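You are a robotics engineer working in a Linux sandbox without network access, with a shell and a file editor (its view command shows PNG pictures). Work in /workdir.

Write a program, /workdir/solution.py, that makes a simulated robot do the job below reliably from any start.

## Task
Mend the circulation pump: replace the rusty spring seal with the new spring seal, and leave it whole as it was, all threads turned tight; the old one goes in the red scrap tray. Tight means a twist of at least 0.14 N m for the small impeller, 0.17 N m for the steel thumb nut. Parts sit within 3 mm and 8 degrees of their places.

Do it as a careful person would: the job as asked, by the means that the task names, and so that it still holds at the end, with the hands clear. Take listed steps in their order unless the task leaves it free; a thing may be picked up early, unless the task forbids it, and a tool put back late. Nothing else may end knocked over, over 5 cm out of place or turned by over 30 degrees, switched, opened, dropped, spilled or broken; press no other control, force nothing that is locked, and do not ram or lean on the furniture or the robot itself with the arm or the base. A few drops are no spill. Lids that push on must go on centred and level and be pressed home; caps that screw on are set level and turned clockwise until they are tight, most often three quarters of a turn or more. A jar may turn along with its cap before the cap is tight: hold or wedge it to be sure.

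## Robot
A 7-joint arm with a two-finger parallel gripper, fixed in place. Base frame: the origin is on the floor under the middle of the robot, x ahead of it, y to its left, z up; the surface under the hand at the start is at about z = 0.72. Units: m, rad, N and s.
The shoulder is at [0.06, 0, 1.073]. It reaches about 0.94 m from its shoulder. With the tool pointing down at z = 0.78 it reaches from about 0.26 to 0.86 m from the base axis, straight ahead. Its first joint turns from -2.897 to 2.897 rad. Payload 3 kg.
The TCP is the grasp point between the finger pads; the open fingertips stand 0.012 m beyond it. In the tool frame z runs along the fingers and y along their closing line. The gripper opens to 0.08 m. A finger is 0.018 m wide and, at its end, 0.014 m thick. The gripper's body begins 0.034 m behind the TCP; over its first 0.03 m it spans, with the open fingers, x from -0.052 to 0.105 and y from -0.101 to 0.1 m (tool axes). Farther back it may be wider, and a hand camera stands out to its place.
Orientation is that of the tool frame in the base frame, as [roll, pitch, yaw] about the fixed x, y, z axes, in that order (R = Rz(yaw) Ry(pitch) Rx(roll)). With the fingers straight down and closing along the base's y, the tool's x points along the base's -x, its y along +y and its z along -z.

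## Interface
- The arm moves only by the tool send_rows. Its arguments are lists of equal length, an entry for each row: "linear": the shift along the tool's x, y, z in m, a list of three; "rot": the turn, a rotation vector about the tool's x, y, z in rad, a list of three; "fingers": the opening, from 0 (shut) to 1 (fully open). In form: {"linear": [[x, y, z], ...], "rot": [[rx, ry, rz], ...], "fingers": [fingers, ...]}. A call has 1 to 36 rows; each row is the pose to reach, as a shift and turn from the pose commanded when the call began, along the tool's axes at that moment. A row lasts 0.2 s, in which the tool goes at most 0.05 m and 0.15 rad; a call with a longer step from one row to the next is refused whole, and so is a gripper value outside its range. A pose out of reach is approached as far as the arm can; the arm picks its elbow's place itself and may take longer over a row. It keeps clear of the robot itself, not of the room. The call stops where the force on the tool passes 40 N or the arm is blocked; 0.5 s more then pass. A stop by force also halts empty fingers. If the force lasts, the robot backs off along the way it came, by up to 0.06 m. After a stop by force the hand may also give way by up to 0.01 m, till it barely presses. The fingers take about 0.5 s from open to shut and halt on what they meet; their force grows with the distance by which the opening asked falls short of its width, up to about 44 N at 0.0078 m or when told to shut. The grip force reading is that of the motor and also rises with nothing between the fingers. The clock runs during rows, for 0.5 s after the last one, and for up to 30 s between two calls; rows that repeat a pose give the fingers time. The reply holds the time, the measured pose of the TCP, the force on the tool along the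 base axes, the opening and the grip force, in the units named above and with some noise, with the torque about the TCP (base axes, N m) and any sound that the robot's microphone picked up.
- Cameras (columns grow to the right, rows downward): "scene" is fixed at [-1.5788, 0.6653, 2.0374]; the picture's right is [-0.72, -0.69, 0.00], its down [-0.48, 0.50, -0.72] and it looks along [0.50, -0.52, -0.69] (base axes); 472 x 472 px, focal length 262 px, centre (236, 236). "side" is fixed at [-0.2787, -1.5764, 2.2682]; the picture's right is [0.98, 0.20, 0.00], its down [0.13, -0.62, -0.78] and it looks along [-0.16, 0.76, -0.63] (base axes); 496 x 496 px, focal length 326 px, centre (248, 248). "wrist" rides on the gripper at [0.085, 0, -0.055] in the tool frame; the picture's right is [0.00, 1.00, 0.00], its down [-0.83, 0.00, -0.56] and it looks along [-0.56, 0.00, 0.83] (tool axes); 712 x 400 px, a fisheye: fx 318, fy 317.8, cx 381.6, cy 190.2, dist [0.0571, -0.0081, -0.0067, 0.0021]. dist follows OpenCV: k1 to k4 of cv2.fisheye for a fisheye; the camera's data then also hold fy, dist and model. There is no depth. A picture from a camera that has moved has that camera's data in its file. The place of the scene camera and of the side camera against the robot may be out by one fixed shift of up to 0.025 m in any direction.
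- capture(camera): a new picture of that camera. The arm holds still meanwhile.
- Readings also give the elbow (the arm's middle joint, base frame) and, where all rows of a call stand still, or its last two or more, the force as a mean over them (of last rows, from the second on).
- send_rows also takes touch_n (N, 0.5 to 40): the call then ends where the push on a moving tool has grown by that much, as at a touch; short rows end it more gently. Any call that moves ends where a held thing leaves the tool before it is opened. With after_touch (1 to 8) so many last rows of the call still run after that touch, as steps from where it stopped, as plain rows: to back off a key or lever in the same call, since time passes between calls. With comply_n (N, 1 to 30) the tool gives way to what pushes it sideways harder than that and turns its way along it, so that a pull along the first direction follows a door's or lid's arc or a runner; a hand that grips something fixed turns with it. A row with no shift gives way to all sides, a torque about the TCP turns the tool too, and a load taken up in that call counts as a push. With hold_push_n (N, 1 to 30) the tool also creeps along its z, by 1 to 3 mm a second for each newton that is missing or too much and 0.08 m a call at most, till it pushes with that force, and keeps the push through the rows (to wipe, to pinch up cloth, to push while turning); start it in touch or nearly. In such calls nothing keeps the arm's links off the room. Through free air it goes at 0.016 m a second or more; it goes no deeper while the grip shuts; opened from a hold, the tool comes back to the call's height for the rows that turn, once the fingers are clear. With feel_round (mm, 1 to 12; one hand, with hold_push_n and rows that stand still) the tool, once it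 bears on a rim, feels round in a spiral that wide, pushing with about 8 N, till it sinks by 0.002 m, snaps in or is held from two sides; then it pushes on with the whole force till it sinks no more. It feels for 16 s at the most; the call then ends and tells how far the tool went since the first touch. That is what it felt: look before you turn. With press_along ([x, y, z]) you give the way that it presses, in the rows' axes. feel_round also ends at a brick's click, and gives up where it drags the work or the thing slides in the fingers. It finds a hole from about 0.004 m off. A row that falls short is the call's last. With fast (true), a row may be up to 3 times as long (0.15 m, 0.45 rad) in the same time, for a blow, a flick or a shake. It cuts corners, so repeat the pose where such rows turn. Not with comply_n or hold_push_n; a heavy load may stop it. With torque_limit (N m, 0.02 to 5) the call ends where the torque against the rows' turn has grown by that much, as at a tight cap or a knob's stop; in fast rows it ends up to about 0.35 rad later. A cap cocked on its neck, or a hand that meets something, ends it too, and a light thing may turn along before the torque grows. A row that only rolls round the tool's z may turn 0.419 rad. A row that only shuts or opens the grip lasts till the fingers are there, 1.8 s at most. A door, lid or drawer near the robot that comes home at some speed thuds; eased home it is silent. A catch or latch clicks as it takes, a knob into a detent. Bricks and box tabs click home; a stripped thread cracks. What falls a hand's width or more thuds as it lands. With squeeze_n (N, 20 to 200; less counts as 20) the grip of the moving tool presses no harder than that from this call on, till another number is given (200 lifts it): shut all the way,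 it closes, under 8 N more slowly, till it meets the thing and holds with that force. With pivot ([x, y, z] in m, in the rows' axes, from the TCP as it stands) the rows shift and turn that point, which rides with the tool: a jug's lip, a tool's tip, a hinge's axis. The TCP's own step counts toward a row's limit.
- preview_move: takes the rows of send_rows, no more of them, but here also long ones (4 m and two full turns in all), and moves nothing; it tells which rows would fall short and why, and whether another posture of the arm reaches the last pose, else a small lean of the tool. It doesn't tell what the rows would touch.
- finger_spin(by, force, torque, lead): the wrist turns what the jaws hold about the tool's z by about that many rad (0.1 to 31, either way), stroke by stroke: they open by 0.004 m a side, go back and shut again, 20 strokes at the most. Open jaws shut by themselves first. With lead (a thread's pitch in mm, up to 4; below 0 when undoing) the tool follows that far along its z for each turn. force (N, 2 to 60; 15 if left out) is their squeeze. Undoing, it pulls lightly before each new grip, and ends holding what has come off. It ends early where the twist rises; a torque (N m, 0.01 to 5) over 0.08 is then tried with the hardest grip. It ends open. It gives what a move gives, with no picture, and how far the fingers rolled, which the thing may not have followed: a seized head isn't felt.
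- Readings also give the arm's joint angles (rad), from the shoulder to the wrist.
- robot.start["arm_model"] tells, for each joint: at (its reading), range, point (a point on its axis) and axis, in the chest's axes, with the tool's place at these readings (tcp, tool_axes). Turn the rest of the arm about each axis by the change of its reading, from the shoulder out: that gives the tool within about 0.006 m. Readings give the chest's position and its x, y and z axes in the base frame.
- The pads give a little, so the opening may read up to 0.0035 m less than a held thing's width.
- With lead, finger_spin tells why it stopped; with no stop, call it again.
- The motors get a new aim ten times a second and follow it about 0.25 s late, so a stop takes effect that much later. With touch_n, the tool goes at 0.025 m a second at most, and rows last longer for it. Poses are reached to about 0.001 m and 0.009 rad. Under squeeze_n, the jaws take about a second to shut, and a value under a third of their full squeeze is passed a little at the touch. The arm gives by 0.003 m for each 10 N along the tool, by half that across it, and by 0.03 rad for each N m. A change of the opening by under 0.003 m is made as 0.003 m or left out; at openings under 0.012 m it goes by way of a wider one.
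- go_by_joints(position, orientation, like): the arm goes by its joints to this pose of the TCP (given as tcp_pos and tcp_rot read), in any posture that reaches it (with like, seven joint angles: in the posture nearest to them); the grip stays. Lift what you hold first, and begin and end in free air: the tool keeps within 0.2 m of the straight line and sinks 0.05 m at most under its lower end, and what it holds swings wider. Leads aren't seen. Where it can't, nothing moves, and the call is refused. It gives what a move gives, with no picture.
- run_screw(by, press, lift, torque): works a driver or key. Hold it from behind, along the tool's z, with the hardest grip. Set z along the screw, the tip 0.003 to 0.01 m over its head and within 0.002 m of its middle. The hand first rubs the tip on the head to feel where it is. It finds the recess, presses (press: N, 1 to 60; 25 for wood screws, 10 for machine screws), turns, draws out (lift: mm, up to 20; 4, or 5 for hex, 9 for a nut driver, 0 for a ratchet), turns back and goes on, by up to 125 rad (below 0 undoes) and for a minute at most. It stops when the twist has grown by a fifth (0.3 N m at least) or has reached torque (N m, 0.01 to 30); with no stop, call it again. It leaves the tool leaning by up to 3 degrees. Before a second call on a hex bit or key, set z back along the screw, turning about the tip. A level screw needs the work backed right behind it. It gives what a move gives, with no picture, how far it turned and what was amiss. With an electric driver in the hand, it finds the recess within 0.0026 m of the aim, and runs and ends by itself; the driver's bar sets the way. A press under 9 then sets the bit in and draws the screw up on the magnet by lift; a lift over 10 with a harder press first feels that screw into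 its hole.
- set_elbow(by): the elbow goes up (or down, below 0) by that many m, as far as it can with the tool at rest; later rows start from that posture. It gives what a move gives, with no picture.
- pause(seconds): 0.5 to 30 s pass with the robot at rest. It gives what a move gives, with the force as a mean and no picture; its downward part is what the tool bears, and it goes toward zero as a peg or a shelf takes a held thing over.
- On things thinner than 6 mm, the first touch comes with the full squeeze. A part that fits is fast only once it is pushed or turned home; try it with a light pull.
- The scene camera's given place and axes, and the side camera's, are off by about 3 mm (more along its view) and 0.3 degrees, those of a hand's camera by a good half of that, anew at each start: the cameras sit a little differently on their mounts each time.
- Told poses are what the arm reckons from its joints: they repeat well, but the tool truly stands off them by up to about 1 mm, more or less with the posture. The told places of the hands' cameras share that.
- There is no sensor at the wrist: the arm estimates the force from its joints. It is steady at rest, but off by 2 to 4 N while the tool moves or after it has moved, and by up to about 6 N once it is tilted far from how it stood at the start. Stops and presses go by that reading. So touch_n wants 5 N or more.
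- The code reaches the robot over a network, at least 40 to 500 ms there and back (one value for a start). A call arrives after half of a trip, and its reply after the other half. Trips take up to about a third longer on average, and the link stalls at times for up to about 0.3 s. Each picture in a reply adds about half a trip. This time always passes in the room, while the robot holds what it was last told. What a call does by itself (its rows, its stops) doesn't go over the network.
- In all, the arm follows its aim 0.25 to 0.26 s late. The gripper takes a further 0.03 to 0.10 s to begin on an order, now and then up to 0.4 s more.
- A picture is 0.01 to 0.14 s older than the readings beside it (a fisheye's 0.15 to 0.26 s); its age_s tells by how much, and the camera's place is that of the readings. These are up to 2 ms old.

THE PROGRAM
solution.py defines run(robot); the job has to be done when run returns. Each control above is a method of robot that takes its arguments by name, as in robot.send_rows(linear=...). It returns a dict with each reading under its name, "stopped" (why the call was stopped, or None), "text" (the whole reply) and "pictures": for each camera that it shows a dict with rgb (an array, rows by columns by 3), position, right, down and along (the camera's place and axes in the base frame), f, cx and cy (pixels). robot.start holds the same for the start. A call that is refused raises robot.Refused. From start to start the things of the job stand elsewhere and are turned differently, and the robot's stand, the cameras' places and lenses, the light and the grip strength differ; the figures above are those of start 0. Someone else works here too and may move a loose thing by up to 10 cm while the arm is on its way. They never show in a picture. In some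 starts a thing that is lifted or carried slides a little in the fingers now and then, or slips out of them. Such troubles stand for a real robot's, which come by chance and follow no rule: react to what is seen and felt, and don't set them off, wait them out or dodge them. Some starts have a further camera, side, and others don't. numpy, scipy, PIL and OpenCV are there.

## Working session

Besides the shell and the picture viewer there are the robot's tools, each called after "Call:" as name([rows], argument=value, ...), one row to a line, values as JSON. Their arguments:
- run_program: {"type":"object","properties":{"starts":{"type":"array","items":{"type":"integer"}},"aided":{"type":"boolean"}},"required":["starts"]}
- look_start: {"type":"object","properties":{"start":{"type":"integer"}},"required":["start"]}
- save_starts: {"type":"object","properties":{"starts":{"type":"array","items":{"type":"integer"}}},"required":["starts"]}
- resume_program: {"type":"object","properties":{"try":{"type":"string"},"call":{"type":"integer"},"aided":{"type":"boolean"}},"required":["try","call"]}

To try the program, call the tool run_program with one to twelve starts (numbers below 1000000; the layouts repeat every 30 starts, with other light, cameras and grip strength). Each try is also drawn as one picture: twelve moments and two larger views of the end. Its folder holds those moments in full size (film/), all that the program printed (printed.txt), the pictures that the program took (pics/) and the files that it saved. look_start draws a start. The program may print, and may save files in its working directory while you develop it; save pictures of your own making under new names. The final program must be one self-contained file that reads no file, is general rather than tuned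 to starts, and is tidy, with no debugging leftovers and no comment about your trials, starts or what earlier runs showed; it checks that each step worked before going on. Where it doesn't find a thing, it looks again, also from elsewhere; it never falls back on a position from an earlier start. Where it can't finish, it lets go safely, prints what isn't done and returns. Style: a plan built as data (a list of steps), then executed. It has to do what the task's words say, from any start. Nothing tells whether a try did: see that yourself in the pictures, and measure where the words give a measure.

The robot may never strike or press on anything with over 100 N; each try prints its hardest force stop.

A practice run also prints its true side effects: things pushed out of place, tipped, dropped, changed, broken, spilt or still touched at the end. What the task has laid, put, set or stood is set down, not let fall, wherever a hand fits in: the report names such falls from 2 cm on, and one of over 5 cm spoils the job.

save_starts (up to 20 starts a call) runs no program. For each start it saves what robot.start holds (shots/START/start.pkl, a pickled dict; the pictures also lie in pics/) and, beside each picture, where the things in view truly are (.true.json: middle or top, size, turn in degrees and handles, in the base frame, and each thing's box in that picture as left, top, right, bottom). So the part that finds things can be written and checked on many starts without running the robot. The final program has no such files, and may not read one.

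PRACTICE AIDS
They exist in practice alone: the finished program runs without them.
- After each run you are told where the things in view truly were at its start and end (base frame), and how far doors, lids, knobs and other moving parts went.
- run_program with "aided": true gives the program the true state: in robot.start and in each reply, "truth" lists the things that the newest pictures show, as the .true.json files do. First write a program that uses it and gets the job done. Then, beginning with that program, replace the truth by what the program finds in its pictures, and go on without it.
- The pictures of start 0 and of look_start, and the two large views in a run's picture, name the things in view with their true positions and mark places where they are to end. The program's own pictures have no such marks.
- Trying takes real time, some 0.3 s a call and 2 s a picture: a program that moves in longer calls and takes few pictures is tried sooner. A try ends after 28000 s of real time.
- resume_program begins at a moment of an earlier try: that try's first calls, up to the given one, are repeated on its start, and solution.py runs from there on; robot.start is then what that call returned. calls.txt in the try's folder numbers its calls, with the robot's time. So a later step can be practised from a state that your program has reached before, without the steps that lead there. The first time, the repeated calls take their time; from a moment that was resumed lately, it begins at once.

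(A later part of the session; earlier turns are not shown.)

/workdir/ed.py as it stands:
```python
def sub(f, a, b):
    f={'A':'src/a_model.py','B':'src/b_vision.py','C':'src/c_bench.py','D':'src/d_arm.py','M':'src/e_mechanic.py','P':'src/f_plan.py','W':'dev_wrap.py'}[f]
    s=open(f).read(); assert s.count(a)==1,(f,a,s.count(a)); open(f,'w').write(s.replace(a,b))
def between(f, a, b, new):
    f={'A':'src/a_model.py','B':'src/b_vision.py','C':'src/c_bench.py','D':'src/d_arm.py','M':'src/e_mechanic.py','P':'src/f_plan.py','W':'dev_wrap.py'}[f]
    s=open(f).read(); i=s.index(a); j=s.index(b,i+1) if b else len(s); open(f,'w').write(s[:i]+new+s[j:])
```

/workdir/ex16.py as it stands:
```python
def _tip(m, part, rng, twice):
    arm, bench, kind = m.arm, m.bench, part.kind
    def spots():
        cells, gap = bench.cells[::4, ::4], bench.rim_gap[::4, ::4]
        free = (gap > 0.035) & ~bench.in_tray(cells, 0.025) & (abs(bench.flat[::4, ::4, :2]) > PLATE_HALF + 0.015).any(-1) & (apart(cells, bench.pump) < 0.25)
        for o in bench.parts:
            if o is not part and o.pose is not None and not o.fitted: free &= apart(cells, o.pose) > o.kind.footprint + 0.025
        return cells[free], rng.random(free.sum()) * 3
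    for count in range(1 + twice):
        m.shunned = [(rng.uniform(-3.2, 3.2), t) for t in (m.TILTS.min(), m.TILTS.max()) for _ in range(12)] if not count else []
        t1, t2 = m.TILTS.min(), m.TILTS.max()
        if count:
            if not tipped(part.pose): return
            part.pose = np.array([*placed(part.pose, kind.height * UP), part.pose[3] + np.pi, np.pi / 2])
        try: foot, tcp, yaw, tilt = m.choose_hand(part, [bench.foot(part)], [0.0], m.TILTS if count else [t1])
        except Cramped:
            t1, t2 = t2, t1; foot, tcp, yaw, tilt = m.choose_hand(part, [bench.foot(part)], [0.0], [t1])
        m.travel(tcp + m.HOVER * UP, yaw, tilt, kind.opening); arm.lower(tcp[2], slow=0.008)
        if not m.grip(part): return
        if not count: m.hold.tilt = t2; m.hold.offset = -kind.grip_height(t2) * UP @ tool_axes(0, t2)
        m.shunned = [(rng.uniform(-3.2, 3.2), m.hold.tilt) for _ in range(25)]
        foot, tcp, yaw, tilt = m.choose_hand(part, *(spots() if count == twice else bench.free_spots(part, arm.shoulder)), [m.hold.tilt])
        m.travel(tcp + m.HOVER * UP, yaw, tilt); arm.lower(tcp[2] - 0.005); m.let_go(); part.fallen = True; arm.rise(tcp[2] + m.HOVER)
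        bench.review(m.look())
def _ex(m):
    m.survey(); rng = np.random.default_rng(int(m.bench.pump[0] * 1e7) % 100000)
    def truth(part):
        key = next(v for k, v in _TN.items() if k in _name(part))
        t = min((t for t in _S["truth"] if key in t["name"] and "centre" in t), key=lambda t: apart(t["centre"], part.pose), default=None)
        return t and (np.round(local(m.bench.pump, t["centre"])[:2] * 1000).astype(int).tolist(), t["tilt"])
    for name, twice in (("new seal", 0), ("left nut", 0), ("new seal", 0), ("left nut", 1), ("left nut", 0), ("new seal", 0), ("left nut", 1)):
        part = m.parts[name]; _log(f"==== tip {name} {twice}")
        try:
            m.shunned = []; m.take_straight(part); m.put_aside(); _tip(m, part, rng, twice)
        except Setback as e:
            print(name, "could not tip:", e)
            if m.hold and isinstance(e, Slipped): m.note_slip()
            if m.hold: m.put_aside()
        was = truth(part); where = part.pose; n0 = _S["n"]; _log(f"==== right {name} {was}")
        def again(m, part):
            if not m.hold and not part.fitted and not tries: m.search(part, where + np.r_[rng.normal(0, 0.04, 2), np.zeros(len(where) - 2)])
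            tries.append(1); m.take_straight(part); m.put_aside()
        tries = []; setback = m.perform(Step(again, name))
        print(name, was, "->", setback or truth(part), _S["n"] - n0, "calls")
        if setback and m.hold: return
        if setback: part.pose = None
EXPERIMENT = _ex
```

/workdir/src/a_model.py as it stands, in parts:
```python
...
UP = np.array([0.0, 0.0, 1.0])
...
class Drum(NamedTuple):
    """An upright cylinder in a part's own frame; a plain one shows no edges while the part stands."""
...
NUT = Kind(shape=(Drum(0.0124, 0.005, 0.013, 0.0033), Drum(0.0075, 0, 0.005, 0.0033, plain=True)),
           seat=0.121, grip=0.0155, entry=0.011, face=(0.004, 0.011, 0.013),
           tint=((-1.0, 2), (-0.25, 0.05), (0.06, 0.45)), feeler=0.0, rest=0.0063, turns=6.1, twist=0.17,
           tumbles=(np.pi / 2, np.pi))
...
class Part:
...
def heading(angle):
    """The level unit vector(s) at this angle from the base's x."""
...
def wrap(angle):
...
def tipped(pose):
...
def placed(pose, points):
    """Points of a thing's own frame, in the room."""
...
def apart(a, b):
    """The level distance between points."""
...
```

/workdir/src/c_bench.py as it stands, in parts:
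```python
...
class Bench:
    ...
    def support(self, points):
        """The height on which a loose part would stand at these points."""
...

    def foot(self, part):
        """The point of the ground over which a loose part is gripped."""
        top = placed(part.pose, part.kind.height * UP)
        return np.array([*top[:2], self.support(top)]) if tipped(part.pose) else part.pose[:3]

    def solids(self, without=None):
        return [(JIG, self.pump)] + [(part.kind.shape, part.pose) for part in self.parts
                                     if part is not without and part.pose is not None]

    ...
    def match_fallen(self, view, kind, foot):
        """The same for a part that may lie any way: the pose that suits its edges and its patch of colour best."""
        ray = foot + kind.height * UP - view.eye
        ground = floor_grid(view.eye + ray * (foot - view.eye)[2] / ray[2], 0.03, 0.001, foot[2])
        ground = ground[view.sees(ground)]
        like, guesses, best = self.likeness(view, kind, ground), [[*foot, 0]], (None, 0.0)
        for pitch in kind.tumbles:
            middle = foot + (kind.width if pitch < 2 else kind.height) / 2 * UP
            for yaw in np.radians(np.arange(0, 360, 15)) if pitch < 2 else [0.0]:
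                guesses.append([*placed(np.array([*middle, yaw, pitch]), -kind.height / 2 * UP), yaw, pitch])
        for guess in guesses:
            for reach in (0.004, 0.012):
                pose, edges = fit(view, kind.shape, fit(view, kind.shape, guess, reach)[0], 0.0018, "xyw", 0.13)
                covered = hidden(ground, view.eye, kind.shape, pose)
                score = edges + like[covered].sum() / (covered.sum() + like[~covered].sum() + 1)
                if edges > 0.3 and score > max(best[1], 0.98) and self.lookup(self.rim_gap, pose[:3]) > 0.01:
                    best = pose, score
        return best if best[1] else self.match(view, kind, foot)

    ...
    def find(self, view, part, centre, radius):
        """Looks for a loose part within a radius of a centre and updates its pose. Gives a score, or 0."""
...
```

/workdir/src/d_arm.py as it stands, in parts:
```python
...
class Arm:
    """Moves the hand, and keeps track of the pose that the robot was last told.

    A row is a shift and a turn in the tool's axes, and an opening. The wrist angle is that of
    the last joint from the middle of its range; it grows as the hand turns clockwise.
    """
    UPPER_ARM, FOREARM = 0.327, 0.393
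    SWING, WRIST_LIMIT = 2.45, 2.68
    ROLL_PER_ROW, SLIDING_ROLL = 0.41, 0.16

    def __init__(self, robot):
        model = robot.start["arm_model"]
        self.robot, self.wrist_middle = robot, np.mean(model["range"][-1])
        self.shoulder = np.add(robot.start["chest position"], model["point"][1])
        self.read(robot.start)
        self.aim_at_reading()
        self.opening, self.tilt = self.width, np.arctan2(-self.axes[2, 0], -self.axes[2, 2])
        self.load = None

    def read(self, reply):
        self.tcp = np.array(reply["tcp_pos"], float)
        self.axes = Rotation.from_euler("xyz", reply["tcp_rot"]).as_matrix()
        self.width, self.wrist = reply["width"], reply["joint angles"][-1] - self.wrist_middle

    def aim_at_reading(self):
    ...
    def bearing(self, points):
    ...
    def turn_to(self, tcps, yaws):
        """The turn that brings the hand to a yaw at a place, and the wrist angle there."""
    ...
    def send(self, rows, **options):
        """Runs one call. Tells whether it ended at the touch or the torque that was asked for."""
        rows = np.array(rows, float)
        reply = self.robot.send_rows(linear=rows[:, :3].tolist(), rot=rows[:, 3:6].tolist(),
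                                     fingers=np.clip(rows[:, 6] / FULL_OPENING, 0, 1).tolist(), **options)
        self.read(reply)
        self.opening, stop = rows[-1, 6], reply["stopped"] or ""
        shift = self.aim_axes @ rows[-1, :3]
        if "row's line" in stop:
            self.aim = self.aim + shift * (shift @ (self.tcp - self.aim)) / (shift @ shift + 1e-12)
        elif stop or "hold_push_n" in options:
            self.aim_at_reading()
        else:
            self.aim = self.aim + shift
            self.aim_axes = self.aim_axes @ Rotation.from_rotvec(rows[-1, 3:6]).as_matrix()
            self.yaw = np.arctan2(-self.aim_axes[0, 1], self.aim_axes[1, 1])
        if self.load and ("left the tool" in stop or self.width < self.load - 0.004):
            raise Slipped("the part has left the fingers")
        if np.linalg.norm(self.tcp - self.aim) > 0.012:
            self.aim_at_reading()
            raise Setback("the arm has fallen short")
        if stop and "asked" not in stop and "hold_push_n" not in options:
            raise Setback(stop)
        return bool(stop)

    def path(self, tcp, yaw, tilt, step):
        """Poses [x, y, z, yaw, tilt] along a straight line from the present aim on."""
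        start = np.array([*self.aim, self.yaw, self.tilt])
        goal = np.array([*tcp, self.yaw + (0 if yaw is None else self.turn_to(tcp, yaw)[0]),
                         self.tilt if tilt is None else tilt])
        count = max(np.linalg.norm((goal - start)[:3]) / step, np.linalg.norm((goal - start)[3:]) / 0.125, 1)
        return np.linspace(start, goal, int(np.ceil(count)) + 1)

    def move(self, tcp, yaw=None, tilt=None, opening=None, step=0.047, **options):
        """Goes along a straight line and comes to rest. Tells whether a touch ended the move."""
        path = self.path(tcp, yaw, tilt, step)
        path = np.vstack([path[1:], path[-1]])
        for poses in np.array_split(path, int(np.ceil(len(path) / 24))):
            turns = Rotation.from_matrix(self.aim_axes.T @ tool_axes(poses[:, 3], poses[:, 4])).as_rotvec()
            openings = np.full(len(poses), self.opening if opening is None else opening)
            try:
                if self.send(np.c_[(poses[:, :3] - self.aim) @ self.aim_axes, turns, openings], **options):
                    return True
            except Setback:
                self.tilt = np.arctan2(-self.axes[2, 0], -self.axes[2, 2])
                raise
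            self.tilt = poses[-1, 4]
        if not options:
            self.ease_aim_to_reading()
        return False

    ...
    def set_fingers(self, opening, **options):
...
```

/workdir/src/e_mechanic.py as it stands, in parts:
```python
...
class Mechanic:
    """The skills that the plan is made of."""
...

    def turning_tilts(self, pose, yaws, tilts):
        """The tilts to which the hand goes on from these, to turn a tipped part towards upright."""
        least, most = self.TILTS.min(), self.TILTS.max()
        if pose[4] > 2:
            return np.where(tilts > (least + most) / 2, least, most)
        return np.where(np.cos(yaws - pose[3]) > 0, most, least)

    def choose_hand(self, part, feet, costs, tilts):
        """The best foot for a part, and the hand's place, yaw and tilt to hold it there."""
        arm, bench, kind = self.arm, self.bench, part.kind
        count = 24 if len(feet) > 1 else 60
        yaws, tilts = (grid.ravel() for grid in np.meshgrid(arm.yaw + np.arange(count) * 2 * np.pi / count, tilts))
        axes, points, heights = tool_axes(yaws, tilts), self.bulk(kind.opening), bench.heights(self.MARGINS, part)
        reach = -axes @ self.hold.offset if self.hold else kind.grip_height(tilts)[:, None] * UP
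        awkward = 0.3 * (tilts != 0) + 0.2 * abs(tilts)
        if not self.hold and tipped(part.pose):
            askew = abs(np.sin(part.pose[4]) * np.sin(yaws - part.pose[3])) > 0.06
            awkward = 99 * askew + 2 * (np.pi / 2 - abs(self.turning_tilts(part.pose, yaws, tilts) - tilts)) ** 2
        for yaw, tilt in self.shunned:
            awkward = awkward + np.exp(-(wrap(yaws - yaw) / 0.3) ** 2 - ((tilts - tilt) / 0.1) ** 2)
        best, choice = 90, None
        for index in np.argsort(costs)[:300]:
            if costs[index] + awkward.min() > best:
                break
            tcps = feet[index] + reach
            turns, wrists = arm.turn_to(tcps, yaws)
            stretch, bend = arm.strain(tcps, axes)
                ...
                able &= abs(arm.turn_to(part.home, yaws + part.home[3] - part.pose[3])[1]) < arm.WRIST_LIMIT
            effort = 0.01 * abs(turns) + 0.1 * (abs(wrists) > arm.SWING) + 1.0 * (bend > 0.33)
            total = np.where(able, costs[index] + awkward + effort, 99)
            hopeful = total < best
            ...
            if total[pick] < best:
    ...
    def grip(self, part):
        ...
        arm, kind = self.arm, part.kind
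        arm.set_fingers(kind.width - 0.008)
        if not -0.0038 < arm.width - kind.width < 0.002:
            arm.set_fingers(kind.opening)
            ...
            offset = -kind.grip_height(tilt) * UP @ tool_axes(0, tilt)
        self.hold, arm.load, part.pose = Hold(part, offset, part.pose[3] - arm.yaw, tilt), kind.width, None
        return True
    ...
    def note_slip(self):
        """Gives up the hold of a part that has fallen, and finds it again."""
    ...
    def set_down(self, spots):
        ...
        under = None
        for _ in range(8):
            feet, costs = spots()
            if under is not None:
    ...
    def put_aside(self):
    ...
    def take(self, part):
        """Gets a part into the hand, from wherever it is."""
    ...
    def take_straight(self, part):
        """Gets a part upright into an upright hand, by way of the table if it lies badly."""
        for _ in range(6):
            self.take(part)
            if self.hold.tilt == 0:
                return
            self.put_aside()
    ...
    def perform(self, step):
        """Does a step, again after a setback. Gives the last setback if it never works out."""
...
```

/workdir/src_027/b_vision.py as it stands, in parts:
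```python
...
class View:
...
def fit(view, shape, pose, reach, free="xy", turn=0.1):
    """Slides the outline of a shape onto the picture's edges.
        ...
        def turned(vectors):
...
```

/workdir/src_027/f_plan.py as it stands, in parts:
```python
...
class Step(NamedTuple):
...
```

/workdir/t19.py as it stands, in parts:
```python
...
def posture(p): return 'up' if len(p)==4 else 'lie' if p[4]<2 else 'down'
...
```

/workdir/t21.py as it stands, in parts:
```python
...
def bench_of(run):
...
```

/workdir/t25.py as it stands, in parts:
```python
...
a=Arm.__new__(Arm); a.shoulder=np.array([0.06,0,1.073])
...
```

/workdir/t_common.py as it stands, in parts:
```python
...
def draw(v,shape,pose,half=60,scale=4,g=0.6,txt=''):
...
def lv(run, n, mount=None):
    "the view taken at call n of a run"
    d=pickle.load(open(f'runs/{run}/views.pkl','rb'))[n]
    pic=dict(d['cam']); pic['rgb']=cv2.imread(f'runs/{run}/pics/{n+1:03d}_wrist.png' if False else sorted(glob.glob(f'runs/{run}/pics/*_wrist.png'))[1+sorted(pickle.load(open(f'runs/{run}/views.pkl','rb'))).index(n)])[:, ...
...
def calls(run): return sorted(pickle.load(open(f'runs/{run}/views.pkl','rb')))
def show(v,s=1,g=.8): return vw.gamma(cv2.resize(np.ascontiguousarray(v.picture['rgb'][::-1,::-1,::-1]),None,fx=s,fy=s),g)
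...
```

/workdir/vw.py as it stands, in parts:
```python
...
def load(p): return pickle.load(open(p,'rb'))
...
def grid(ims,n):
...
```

```bash
cd /workdir && grep -c "out of reach" runs/02[23]_*/log.txt | tr '\n' ' '; cat > t30.py <<'E'
from t21 import *
ims=[]
for run in ('028_start80','028_start83','028_start84'):
    b=bench_of(run); V=pickle.load(open(f'runs/{run}/views.pkl','rb'))
    for n,d in V.items():
        for t in d['truth'] or []:
            if 'nut' in t['name'] and t.get('tilt',0)>170 and t['centre'][2]<0.735 and np.linalg.norm(np.array(d['cam']['position'])-t['centre'])<0.22 and d['width']>0.03:
                v=lv(run,n); foot=np.array([*t['centre'][:2],b.level]); p=Part(NUT,np.zeros(4),None,False,True); b.parts=[p]
                s=b.find(v,p,foot,0.012)
                up=fit(v,NUT.shape,[*foot,0],0.004); dn=fit(v,NUT.shape,[*(foot+0.013*UP),0,np.pi],0.004)
                if up[1] or dn[1]: ims.append(draw(v,NUT.shape,p.pose if s else dn[0],half=45,scale=2.5,txt=f'{run[-2:]} {n} {posture(p.pose) if s else None} {up[1]:.2f} {dn[1]:.2f}'))
print(len(ims)); cv2.imwrite('v/a.png',vw.grid(ims[:35],7))
E
python3 t30.py
```

```text
runs/022_start1/log.txt:0 runs/022_start10/log.txt:0 runs/022_start14/log.txt:0 runs/022_start15/log.txt:0 runs/022_start18/log.txt:0 runs/022_start2/log.txt:0 runs/022_start20/log.txt:0 runs/022_start22/log.txt:0 runs/022_start23/log.txt:0 runs/022_start26/log.txt:0 runs/022_start4/log.txt:0 runs/022_start6/log.txt:0 runs/023_start23/log.txt:0 runs/023_start30/log.txt:0 runs/023_start33/log.txt:0 runs/023_start35/log.txt:0 runs/023_start37/log.txt:0 runs/023_start38/log.txt:0 runs/023_start39/log.txt:0 runs/023_start41/log.txt:0 runs/023_start42/log.txt:0 runs/023_start43/log.txt:0 runs/023_start46/log.txt:0 runs/023_start47/log.txt:0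 25
```

View /workdir/v/a.png

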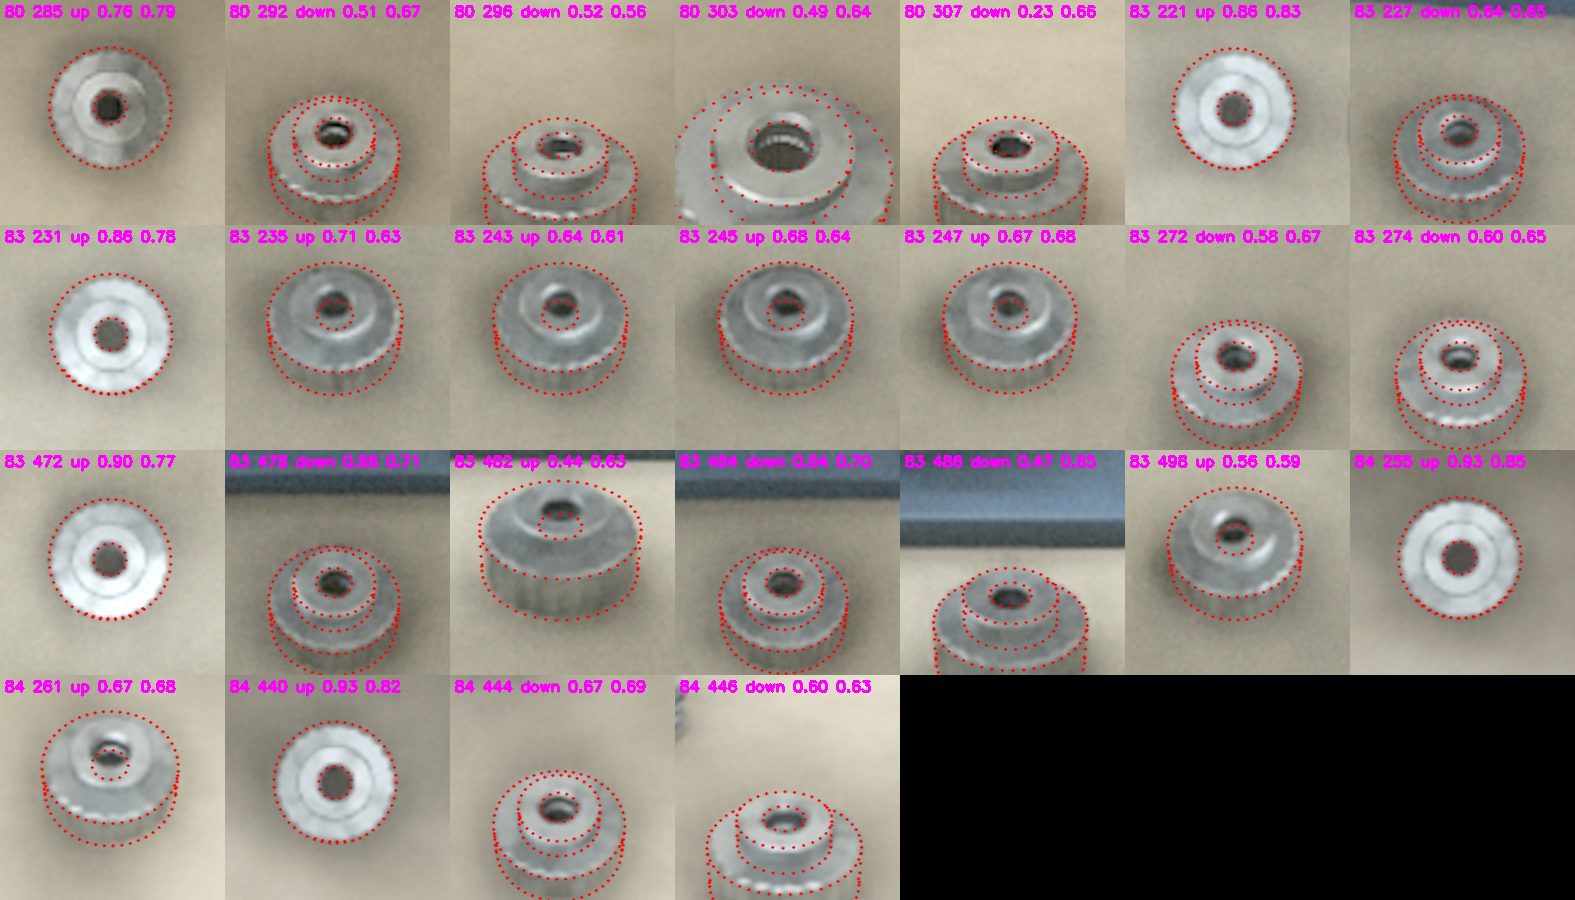

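```bash
cd /workdir && cat > t31.py <<'E'
from t21 import *
R=[]
for run in ('028_start80','028_start83','028_start84','028_start81','028_start85','025_start72','025_start74','025_start75','026_start79','023_start30','023_start38','023_start41','023_start46'):
    b=bench_of(run); V=pickle.load(open(f'runs/{run}/views.pkl','rb')); k=0
    for n,d in V.items():
        for t in d['truth'] or []:
            if 'nut' in t['name'] and 'centre' in t and (t['tilt']>170 or t['tilt']<5) and t['centre'][2]<0.735 and d['width']>0.03:
                dist=np.linalg.norm(np.array(d['cam']['position'])-t['centre'])
                if t['tilt']<5 and (k:=k+1)%3 and dist>0.2: continue
                if dist>0.34: continue
                v=lv(run,n); foot=np.array([*t['centre'][:2],b.level])
                up=fit(v,NUT.shape,[*foot,0],0.006); dn=fit(v,NUT.shape,[*(foot+0.013*UP),0,np.pi],0.004)
                if max(up[1],dn[1])<0.5: continue
                c=fit(v,(Drum(0.0075,0,0.005),),dn[0],1e-4)[1]
                c2=fit(v,(Drum(0.0075,0,0.005),),dn[0],1e-3)[1]
                R.append((t['tilt']>170,dist<0.2,up[1],dn[1],up[1]-dn[1],c,c2))
R=np.array(R); np.set_printoptions(precision=2,suppress=True)
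for a in (0,1):
    for near in (1,0):
        x=R[(R[:,0]==a)&(R[:,1]==near)][:,2:]; print('down' if a else 'up','near' if near else 'far',len(x)); print(np.percentile(x,[0,5,50,95,100],axis=0).T)
E
python3 t31.py
```

```text
up near 225
[[ 0.51  0.69  0.77  0.87  0.96]
 [ 0.    0.27  0.44  0.52  0.59]
 [ 0.17  0.26  0.33  0.49  0.67]
 [-0.12 -0.02  0.18  0.28  0.43]
 [-0.05  0.05  0.23  0.33  0.45]]
up far 43
[[ 0.51  0.58  0.76  0.89  0.93]
 [ 0.28  0.3   0.49  0.6   0.62]
 [ 0.13  0.22  0.3   0.42  0.5 ]
 [-0.    0.    0.18  0.38  0.43]
 [ 0.08  0.14  0.35  0.44  0.5 ]]
down near 25
[[ 0.47  0.49  0.64  0.92  0.94]
 [ 0.56  0.59  0.67  0.83  0.85]
 [-0.18 -0.16 -0.02  0.1   0.13]
 [ 0.35  0.37  0.54  0.67  0.68]
 [ 0.4   0.43  0.6   0.72  0.74]]
down far 5
[[0.8  0.8  0.82 0.84 0.84]
 [0.64 0.64 0.68 0.71 0.71]
 [0.09 0.1  0.13 0.2  0.2 ]
 [0.22 0.25 0.41 0.57 0.6 ]
 [0.31 0.32 0.45 0.59 0.62]]
```

```bash
cd /workdir && cat > e1.py <<'E'
from ed import *
sub('C','''                if edges > 0.3 and score''','''                score -= 0.17 * (not tipped(pose))  # an upright outline has fewer edges, so it fits more easily
                if edges > 0.3 and score''')
between('C','    def foot(self, part):','    def solids(','''    def foot(self, part):
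        """The point of the ground under the middle of a loose part."""
        middle = placed(part.pose, part.kind.height / 2 * UP)
        return np.array([*middle[:2], self.support(middle)]) if tipped(part.pose) else part.pose[:3]

''')
between('M','    def turning_tilts(','    def choose_hand(','''    def turning_tilts(self, pose, yaws, tilts):
        """The tilts to which the hand goes on from these, to turn a tipped part towards upright.

        A part that lies askew to the hand cannot be turned, only carried to a better place.
        """
        least, most = self.TILTS.min(), self.TILTS.max()
        if pose[4] > 2:
            return np.where(tilts > (least + most) / 2, least, most)
        return np.select([np.cos(yaws - pose[3]) > 0.995, np.cos(yaws - pose[3]) < -0.995], [most, least], tilts)

''')
sub('M','''            askew = abs(np.sin(part.pose[4]) * np.sin(yaws - part.pose[3])) > 0.06
            awkward = 99 * askew + 2 * (np.pi / 2 - abs(self.turning_tilts(part.pose, yaws, tilts) - tilts)) ** 2
''','''            turned, lying = abs(self.turning_tilts(part.pose, yaws, tilts) - tilts), np.sin(part.pose[4])
            awkward = awkward + 2 * np.minimum(np.pi / 2 - turned, 1) ** 2 + lying * abs(np.sin(2 * (yaws - part.pose[3])))
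            reach = reach + (turned[:, None] > 0) * lying * kind.height / 2 * heading(part.pose[3])
''')
sub('M','''        arm.set_fingers(kind.width - 0.008)
        if not -0.0038 < arm.width - kind.width < 0.002:''','''        least = kind.height if tipped(part.pose) else kind.width
        arm.set_fingers(least - 0.008)
        if not least - 0.0038 < arm.width < kind.width + 0.002:''')
sub('M','part.pose[3] - arm.yaw, tilt), kind.width, None','part.pose[3] - arm.yaw, tilt), least, None')
sub('M','''            if self.hold.tilt == 0:
''','''            if self.hold.tilt == 0 and not part.fallen:
''')
sub('M','for _ in range(6):\n            self.take(part)','for _ in range(8):\n            self.take(part)')
between('D','    def path(self','    def move(','''    def path(self, tcp, yaw, tilt, step):
        """Poses [x, y, z, yaw, tilt] along a straight line from the present aim on.

        A steeply tilted hand is set upright while it turns, so that the wrist does not wind up.
        """
        start = np.array([*self.aim, self.yaw, self.tilt])
        goal = np.array([*tcp, self.yaw + (0 if yaw is None else self.turn_to(tcp, yaw)[0]),
                         self.tilt if tilt is None else tilt])
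        detour = abs(goal[3] - start[3]) > 0.3 and max(abs(start[4]), abs(goal[4])) > 0.33
        poses = [start]
        for corner in [start * [1, 1, 1, 1, 0], goal * [1, 1, 1, 1, 0], goal] if detour else [goal]:
            way = corner - poses[-1]
            count = max(np.linalg.norm(way[:3]) / step, np.linalg.norm(way[3:]) / 0.125, 1)
            poses += list(np.linspace(poses[-1], corner, int(np.ceil(count)) + 1)[1:])
        return np.array(poses)

''')
sub('D','''        self.width, self.wrist = reply["width"], reply["joint angles"][-1] - self.wrist_middle
''','''        self.width = reply["width"]
        plain = self.bearing(self.tcp) - np.arctan2(-self.axes[0, 1], self.axes[1, 1])
        if self.axes[2, 2] < -0.995 or self.wrist_bias is None:
            self.wrist_bias = reply["joint angles"][-1] - self.wrist_middle - plain
        self.wrist = wrap(plain + self.wrist_bias)
''')
sub('D','''        self.robot, self.wrist_middle = robot, np.mean(model["range"][-1])
''','''        self.robot, self.wrist_middle, self.wrist_bias = robot, np.mean(model["range"][-1]), None
''')
sub('D','''the last joint from the middle of its range; it grows as the hand turns clockwise.''','''the last joint from the middle of its range, with the hand upright; it grows clockwise.''')
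sub('D','if np.linalg.norm(self.tcp - self.aim) > 0.012:','if np.linalg.norm(self.tcp - self.aim) > 0.012 or "out of reach" in reply["text"]:')
sub('M','''            effort = 0.01 * abs(turns) + 0.1 * (abs(wrists) > arm.SWING) + 1.0 * (bend > 0.33)
''','''            effort = 0.01 * abs(turns) + 0.1 * (abs(wrists) > arm.SWING) + 0.5 * (abs(wrists) + abs(tilts) > 2.6) * (tilts != 0)
            effort += 1.0 * (bend > 0.33) + 0.3 * (bend > -0.3) * (abs(tilts) > 0.33)
''')
s=open('ex16.py').read()
s=s.replace('''            if m.hold and isinstance(e, Slipped): m.note_slip()
            if m.hold: m.put_aside()
        was = truth(part)''','''            if m.hold and isinstance(e, Slipped): m.perform(Step(lambda m, p: m.hold and m.note_slip(), name))
            if m.hold: m.perform(Step(Mechanic.park, name))
            if part.pose is None: return
        was = truth(part)''').replace('''        if setback and m.hold: return
        if setback: part.pose = None''','''        if setback: return''').replace("if not m.hold and not part.fitted and not tries","if not m.hold and not part.fitted and not tries and not tries.append(1)")
s=s.replace("        return t and (","        if part.pose is None: return None\n        return t and (").replace("key=lambda t: apart(t[\"centre\"], part.pose), default","key=lambda t: apart(t[\"centre\"], part.home if part.pose is None else part.pose), default")
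s=s.replace("part.pose = np.array([*placed(part.pose, kind.height * UP), part.pose[3] + np.pi, np.pi / 2])","part.pose = np.array([*placed(part.pose, kind.height * UP), part.pose[3] + np.pi, np.pi / 2]) if part.pose[4] < 2 else part.pose")
open('ex16.py','w').write(s)
E
python3 e1.py; OMP_NUM_THREADS=1 OPENBLAS_NUM_THREADS=1 python3 t22.py; python3 - <<'E'
from t21 import *
r='028_start80'; cs=[c for c in calls(r) if 325<c<383]; print(cs); b=bench_of(r)
ims=[]
for c in cs:
    v=lv(r,c); t=[t for t in v.truth if 'nut' in t['name'] and t['centre'][2]<.75]
    if t and np.linalg.norm(v.eye-t[0]['centre'])<0.22:
        p=Part(NUT,np.zeros(4),None,False,True); b.parts=[p]; print(c,t[0]['centre'],t[0]['tilt'],b.find(v,p,t[0]['centre'],0.02)); ims.append(show(v,.7))
cv2.imwrite('v/a.png',vw.grid(ims,3))
E
```

```text
183 188
BAD 025_start72  207 left nut   up   d 150 0 lie err 1.3 dyaw 0 1.2s
BAD 025_start72  246 left nut   up   d 153 0 lie err 1.8 dyaw 0 1.2s
BAD 025_start74   58 new seal   lie  d 293 0 lie err 0.1 dyaw 13 0.9s
BAD 025_start75   58 new seal   lie  d 144 0 NOT FOUND
BAD 026_start79  439 rusty seal lie  d 297 0 up err 1.5 dyaw 0 0.9s
[327, 329, 331, 333, 335, 337, 340, 342, 344, 346, 348, 350, 352, 354, 356, 358, 361, 363, 365, 367, 369, 371, 373, 375, 377, 380, 382]
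340 [0.471, 0.471, 0.733] 90 1.3378791188395955
342 [0.471, 0.471, 0.733] 90 1.0514860359091938
344 [0.471, 0.471, 0.733] 90 0.0
361 [0.471, 0.471, 0.733] 90 1.161286236289912
363 [0.471, 0.471, 0.733] 90 0.0
380 [0.471, 0.471, 0.733] 90 1.256782298045001
382 [0.471, 0.471, 0.733] 90 1.0443264255352158
```

View /workdir/v/a.png

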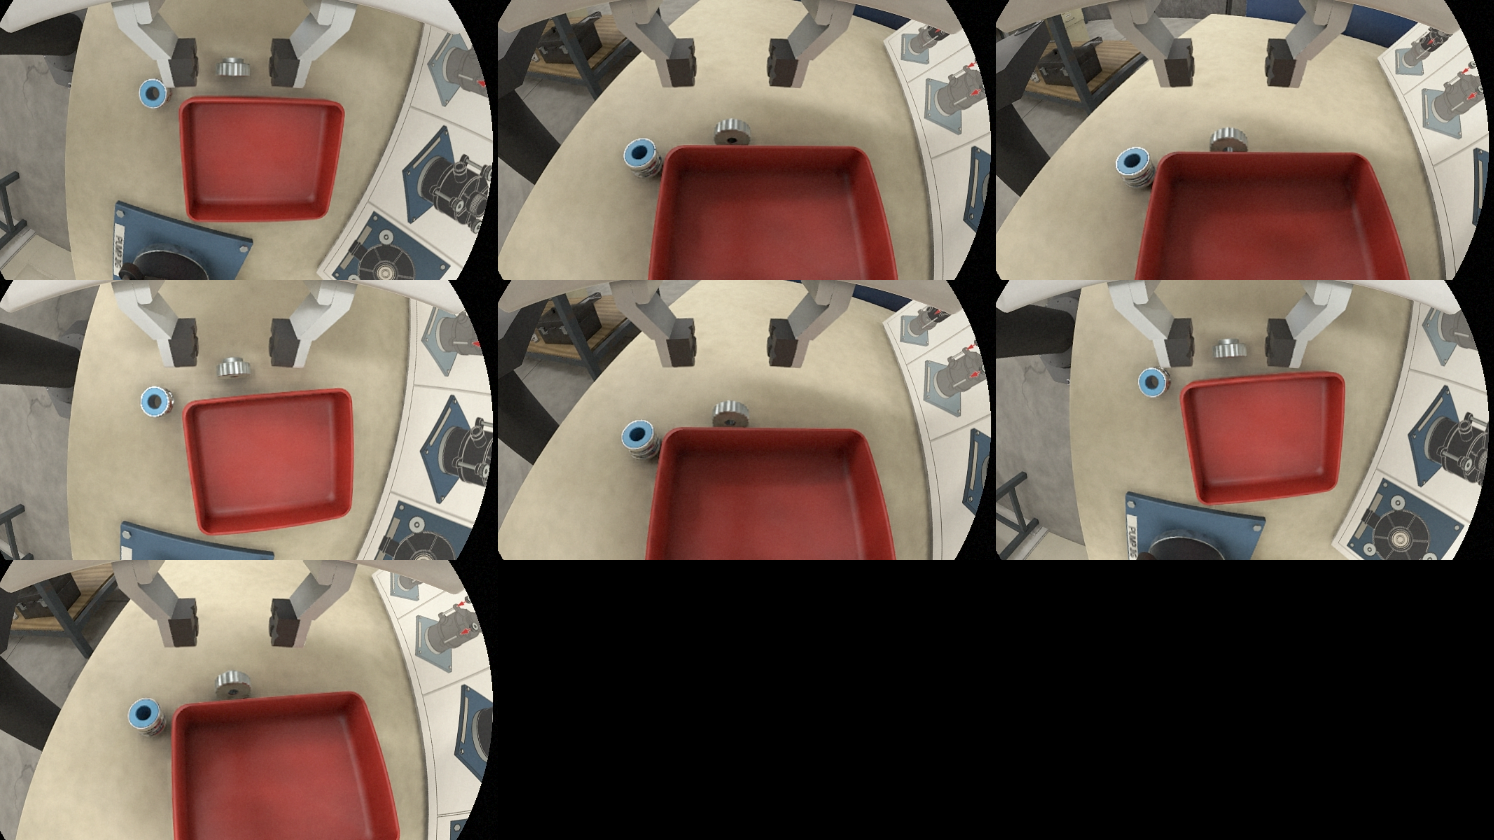

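```bash
cd /workdir; ls; wc -l src/*; cat build.sh; cat ed.py
```

```text
base.py
build.sh
dev_wrap.py
e1.py
ed.py
ex1.py
ex10.py
ex11.py
ex12.py
ex13.py
ex14.py
ex15.py
ex16.py
ex2.py
ex3.py
ex4.py
ex5.py
ex6.py
ex7.py
ex8.py
ex9.py
fp.pkl
layouts.txt
lg.sh
mounts.pkl
pics
post.pkl
runs
shots
sl.sh
solution.py
src
src_018
src_022
src_023
src_027
start0
summ.py
summ2.py
t1.py
t10.py
t11.py
t12.py
t13.py
t14.py
t15.py
t16.py
t17.py
t18.py
t19.py
t2.py
t20.py
t21.py
t22.py
t23.py
t24.py
t25.py
t26.py
t27.py
t28.py
t29.py
t3.py
t30.py
t31.py
t4.py
t5.py
t6.py
t7.py
t8.py
t9.py
t_common.py
v
vw.py
  190 src/a_model.py
  217 src/b_vision.py
  237 src/c_bench.py
  159 src/d_arm.py
  558 src/e_mechanic.py
   37 src/f_plan.py
 1398 total
#!/bin/bash
# usage: build.sh final | build.sh dev [RESUME] [LAST] [experiment file]
cd /workdir
cat src/[a-y]_*.py | python3 -c "
import sys,re
s=sys.stdin.read(); s=re.sub(r'\n+(# -{64})', r'\n\n\n\1', s); sys.stdout.write(s.rstrip('\n')+'\n')" > solution.py
if [ "$1" = dev ]; then
  printf "\nRESUME = ${2:-None}\nLAST = ${3:-None}\nEXPERIMENT = None\n" >> solution.py
  cat dev_wrap.py >> solution.py
  [ -n "$4" ] && cat $4 >> solution.py
fi
python3 -c "import ast;ast.parse(open('solution.py').read())"; python3 -m pyflakes solution.py 2>/dev/null | head; wc -l solution.py
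def sub(f, a, b):
    f={'A':'src/a_model.py','B':'src/b_vision.py','C':'src/c_bench.py','D':'src/d_arm.py','M':'src/e_mechanic.py','P':'src/f_plan.py','W':'dev_wrap.py'}[f]
    s=open(f).read(); assert s.count(a)==1,(f,a,s.count(a)); open(f,'w').write(s.replace(a,b))
def between(f, a, b, new):
    f={'A':'src/a_model.py','B':'src/b_vision.py','C':'src/c_bench.py','D':'src/d_arm.py','M':'src/e_mechanic.py','P':'src/f_plan.py','W':'dev_wrap.py'}[f]
    s=open(f).read(); i=s.index(a); j=s.index(b,i+1) if b else len(s); open(f,'w').write(s[:i]+new+s[j:])
```

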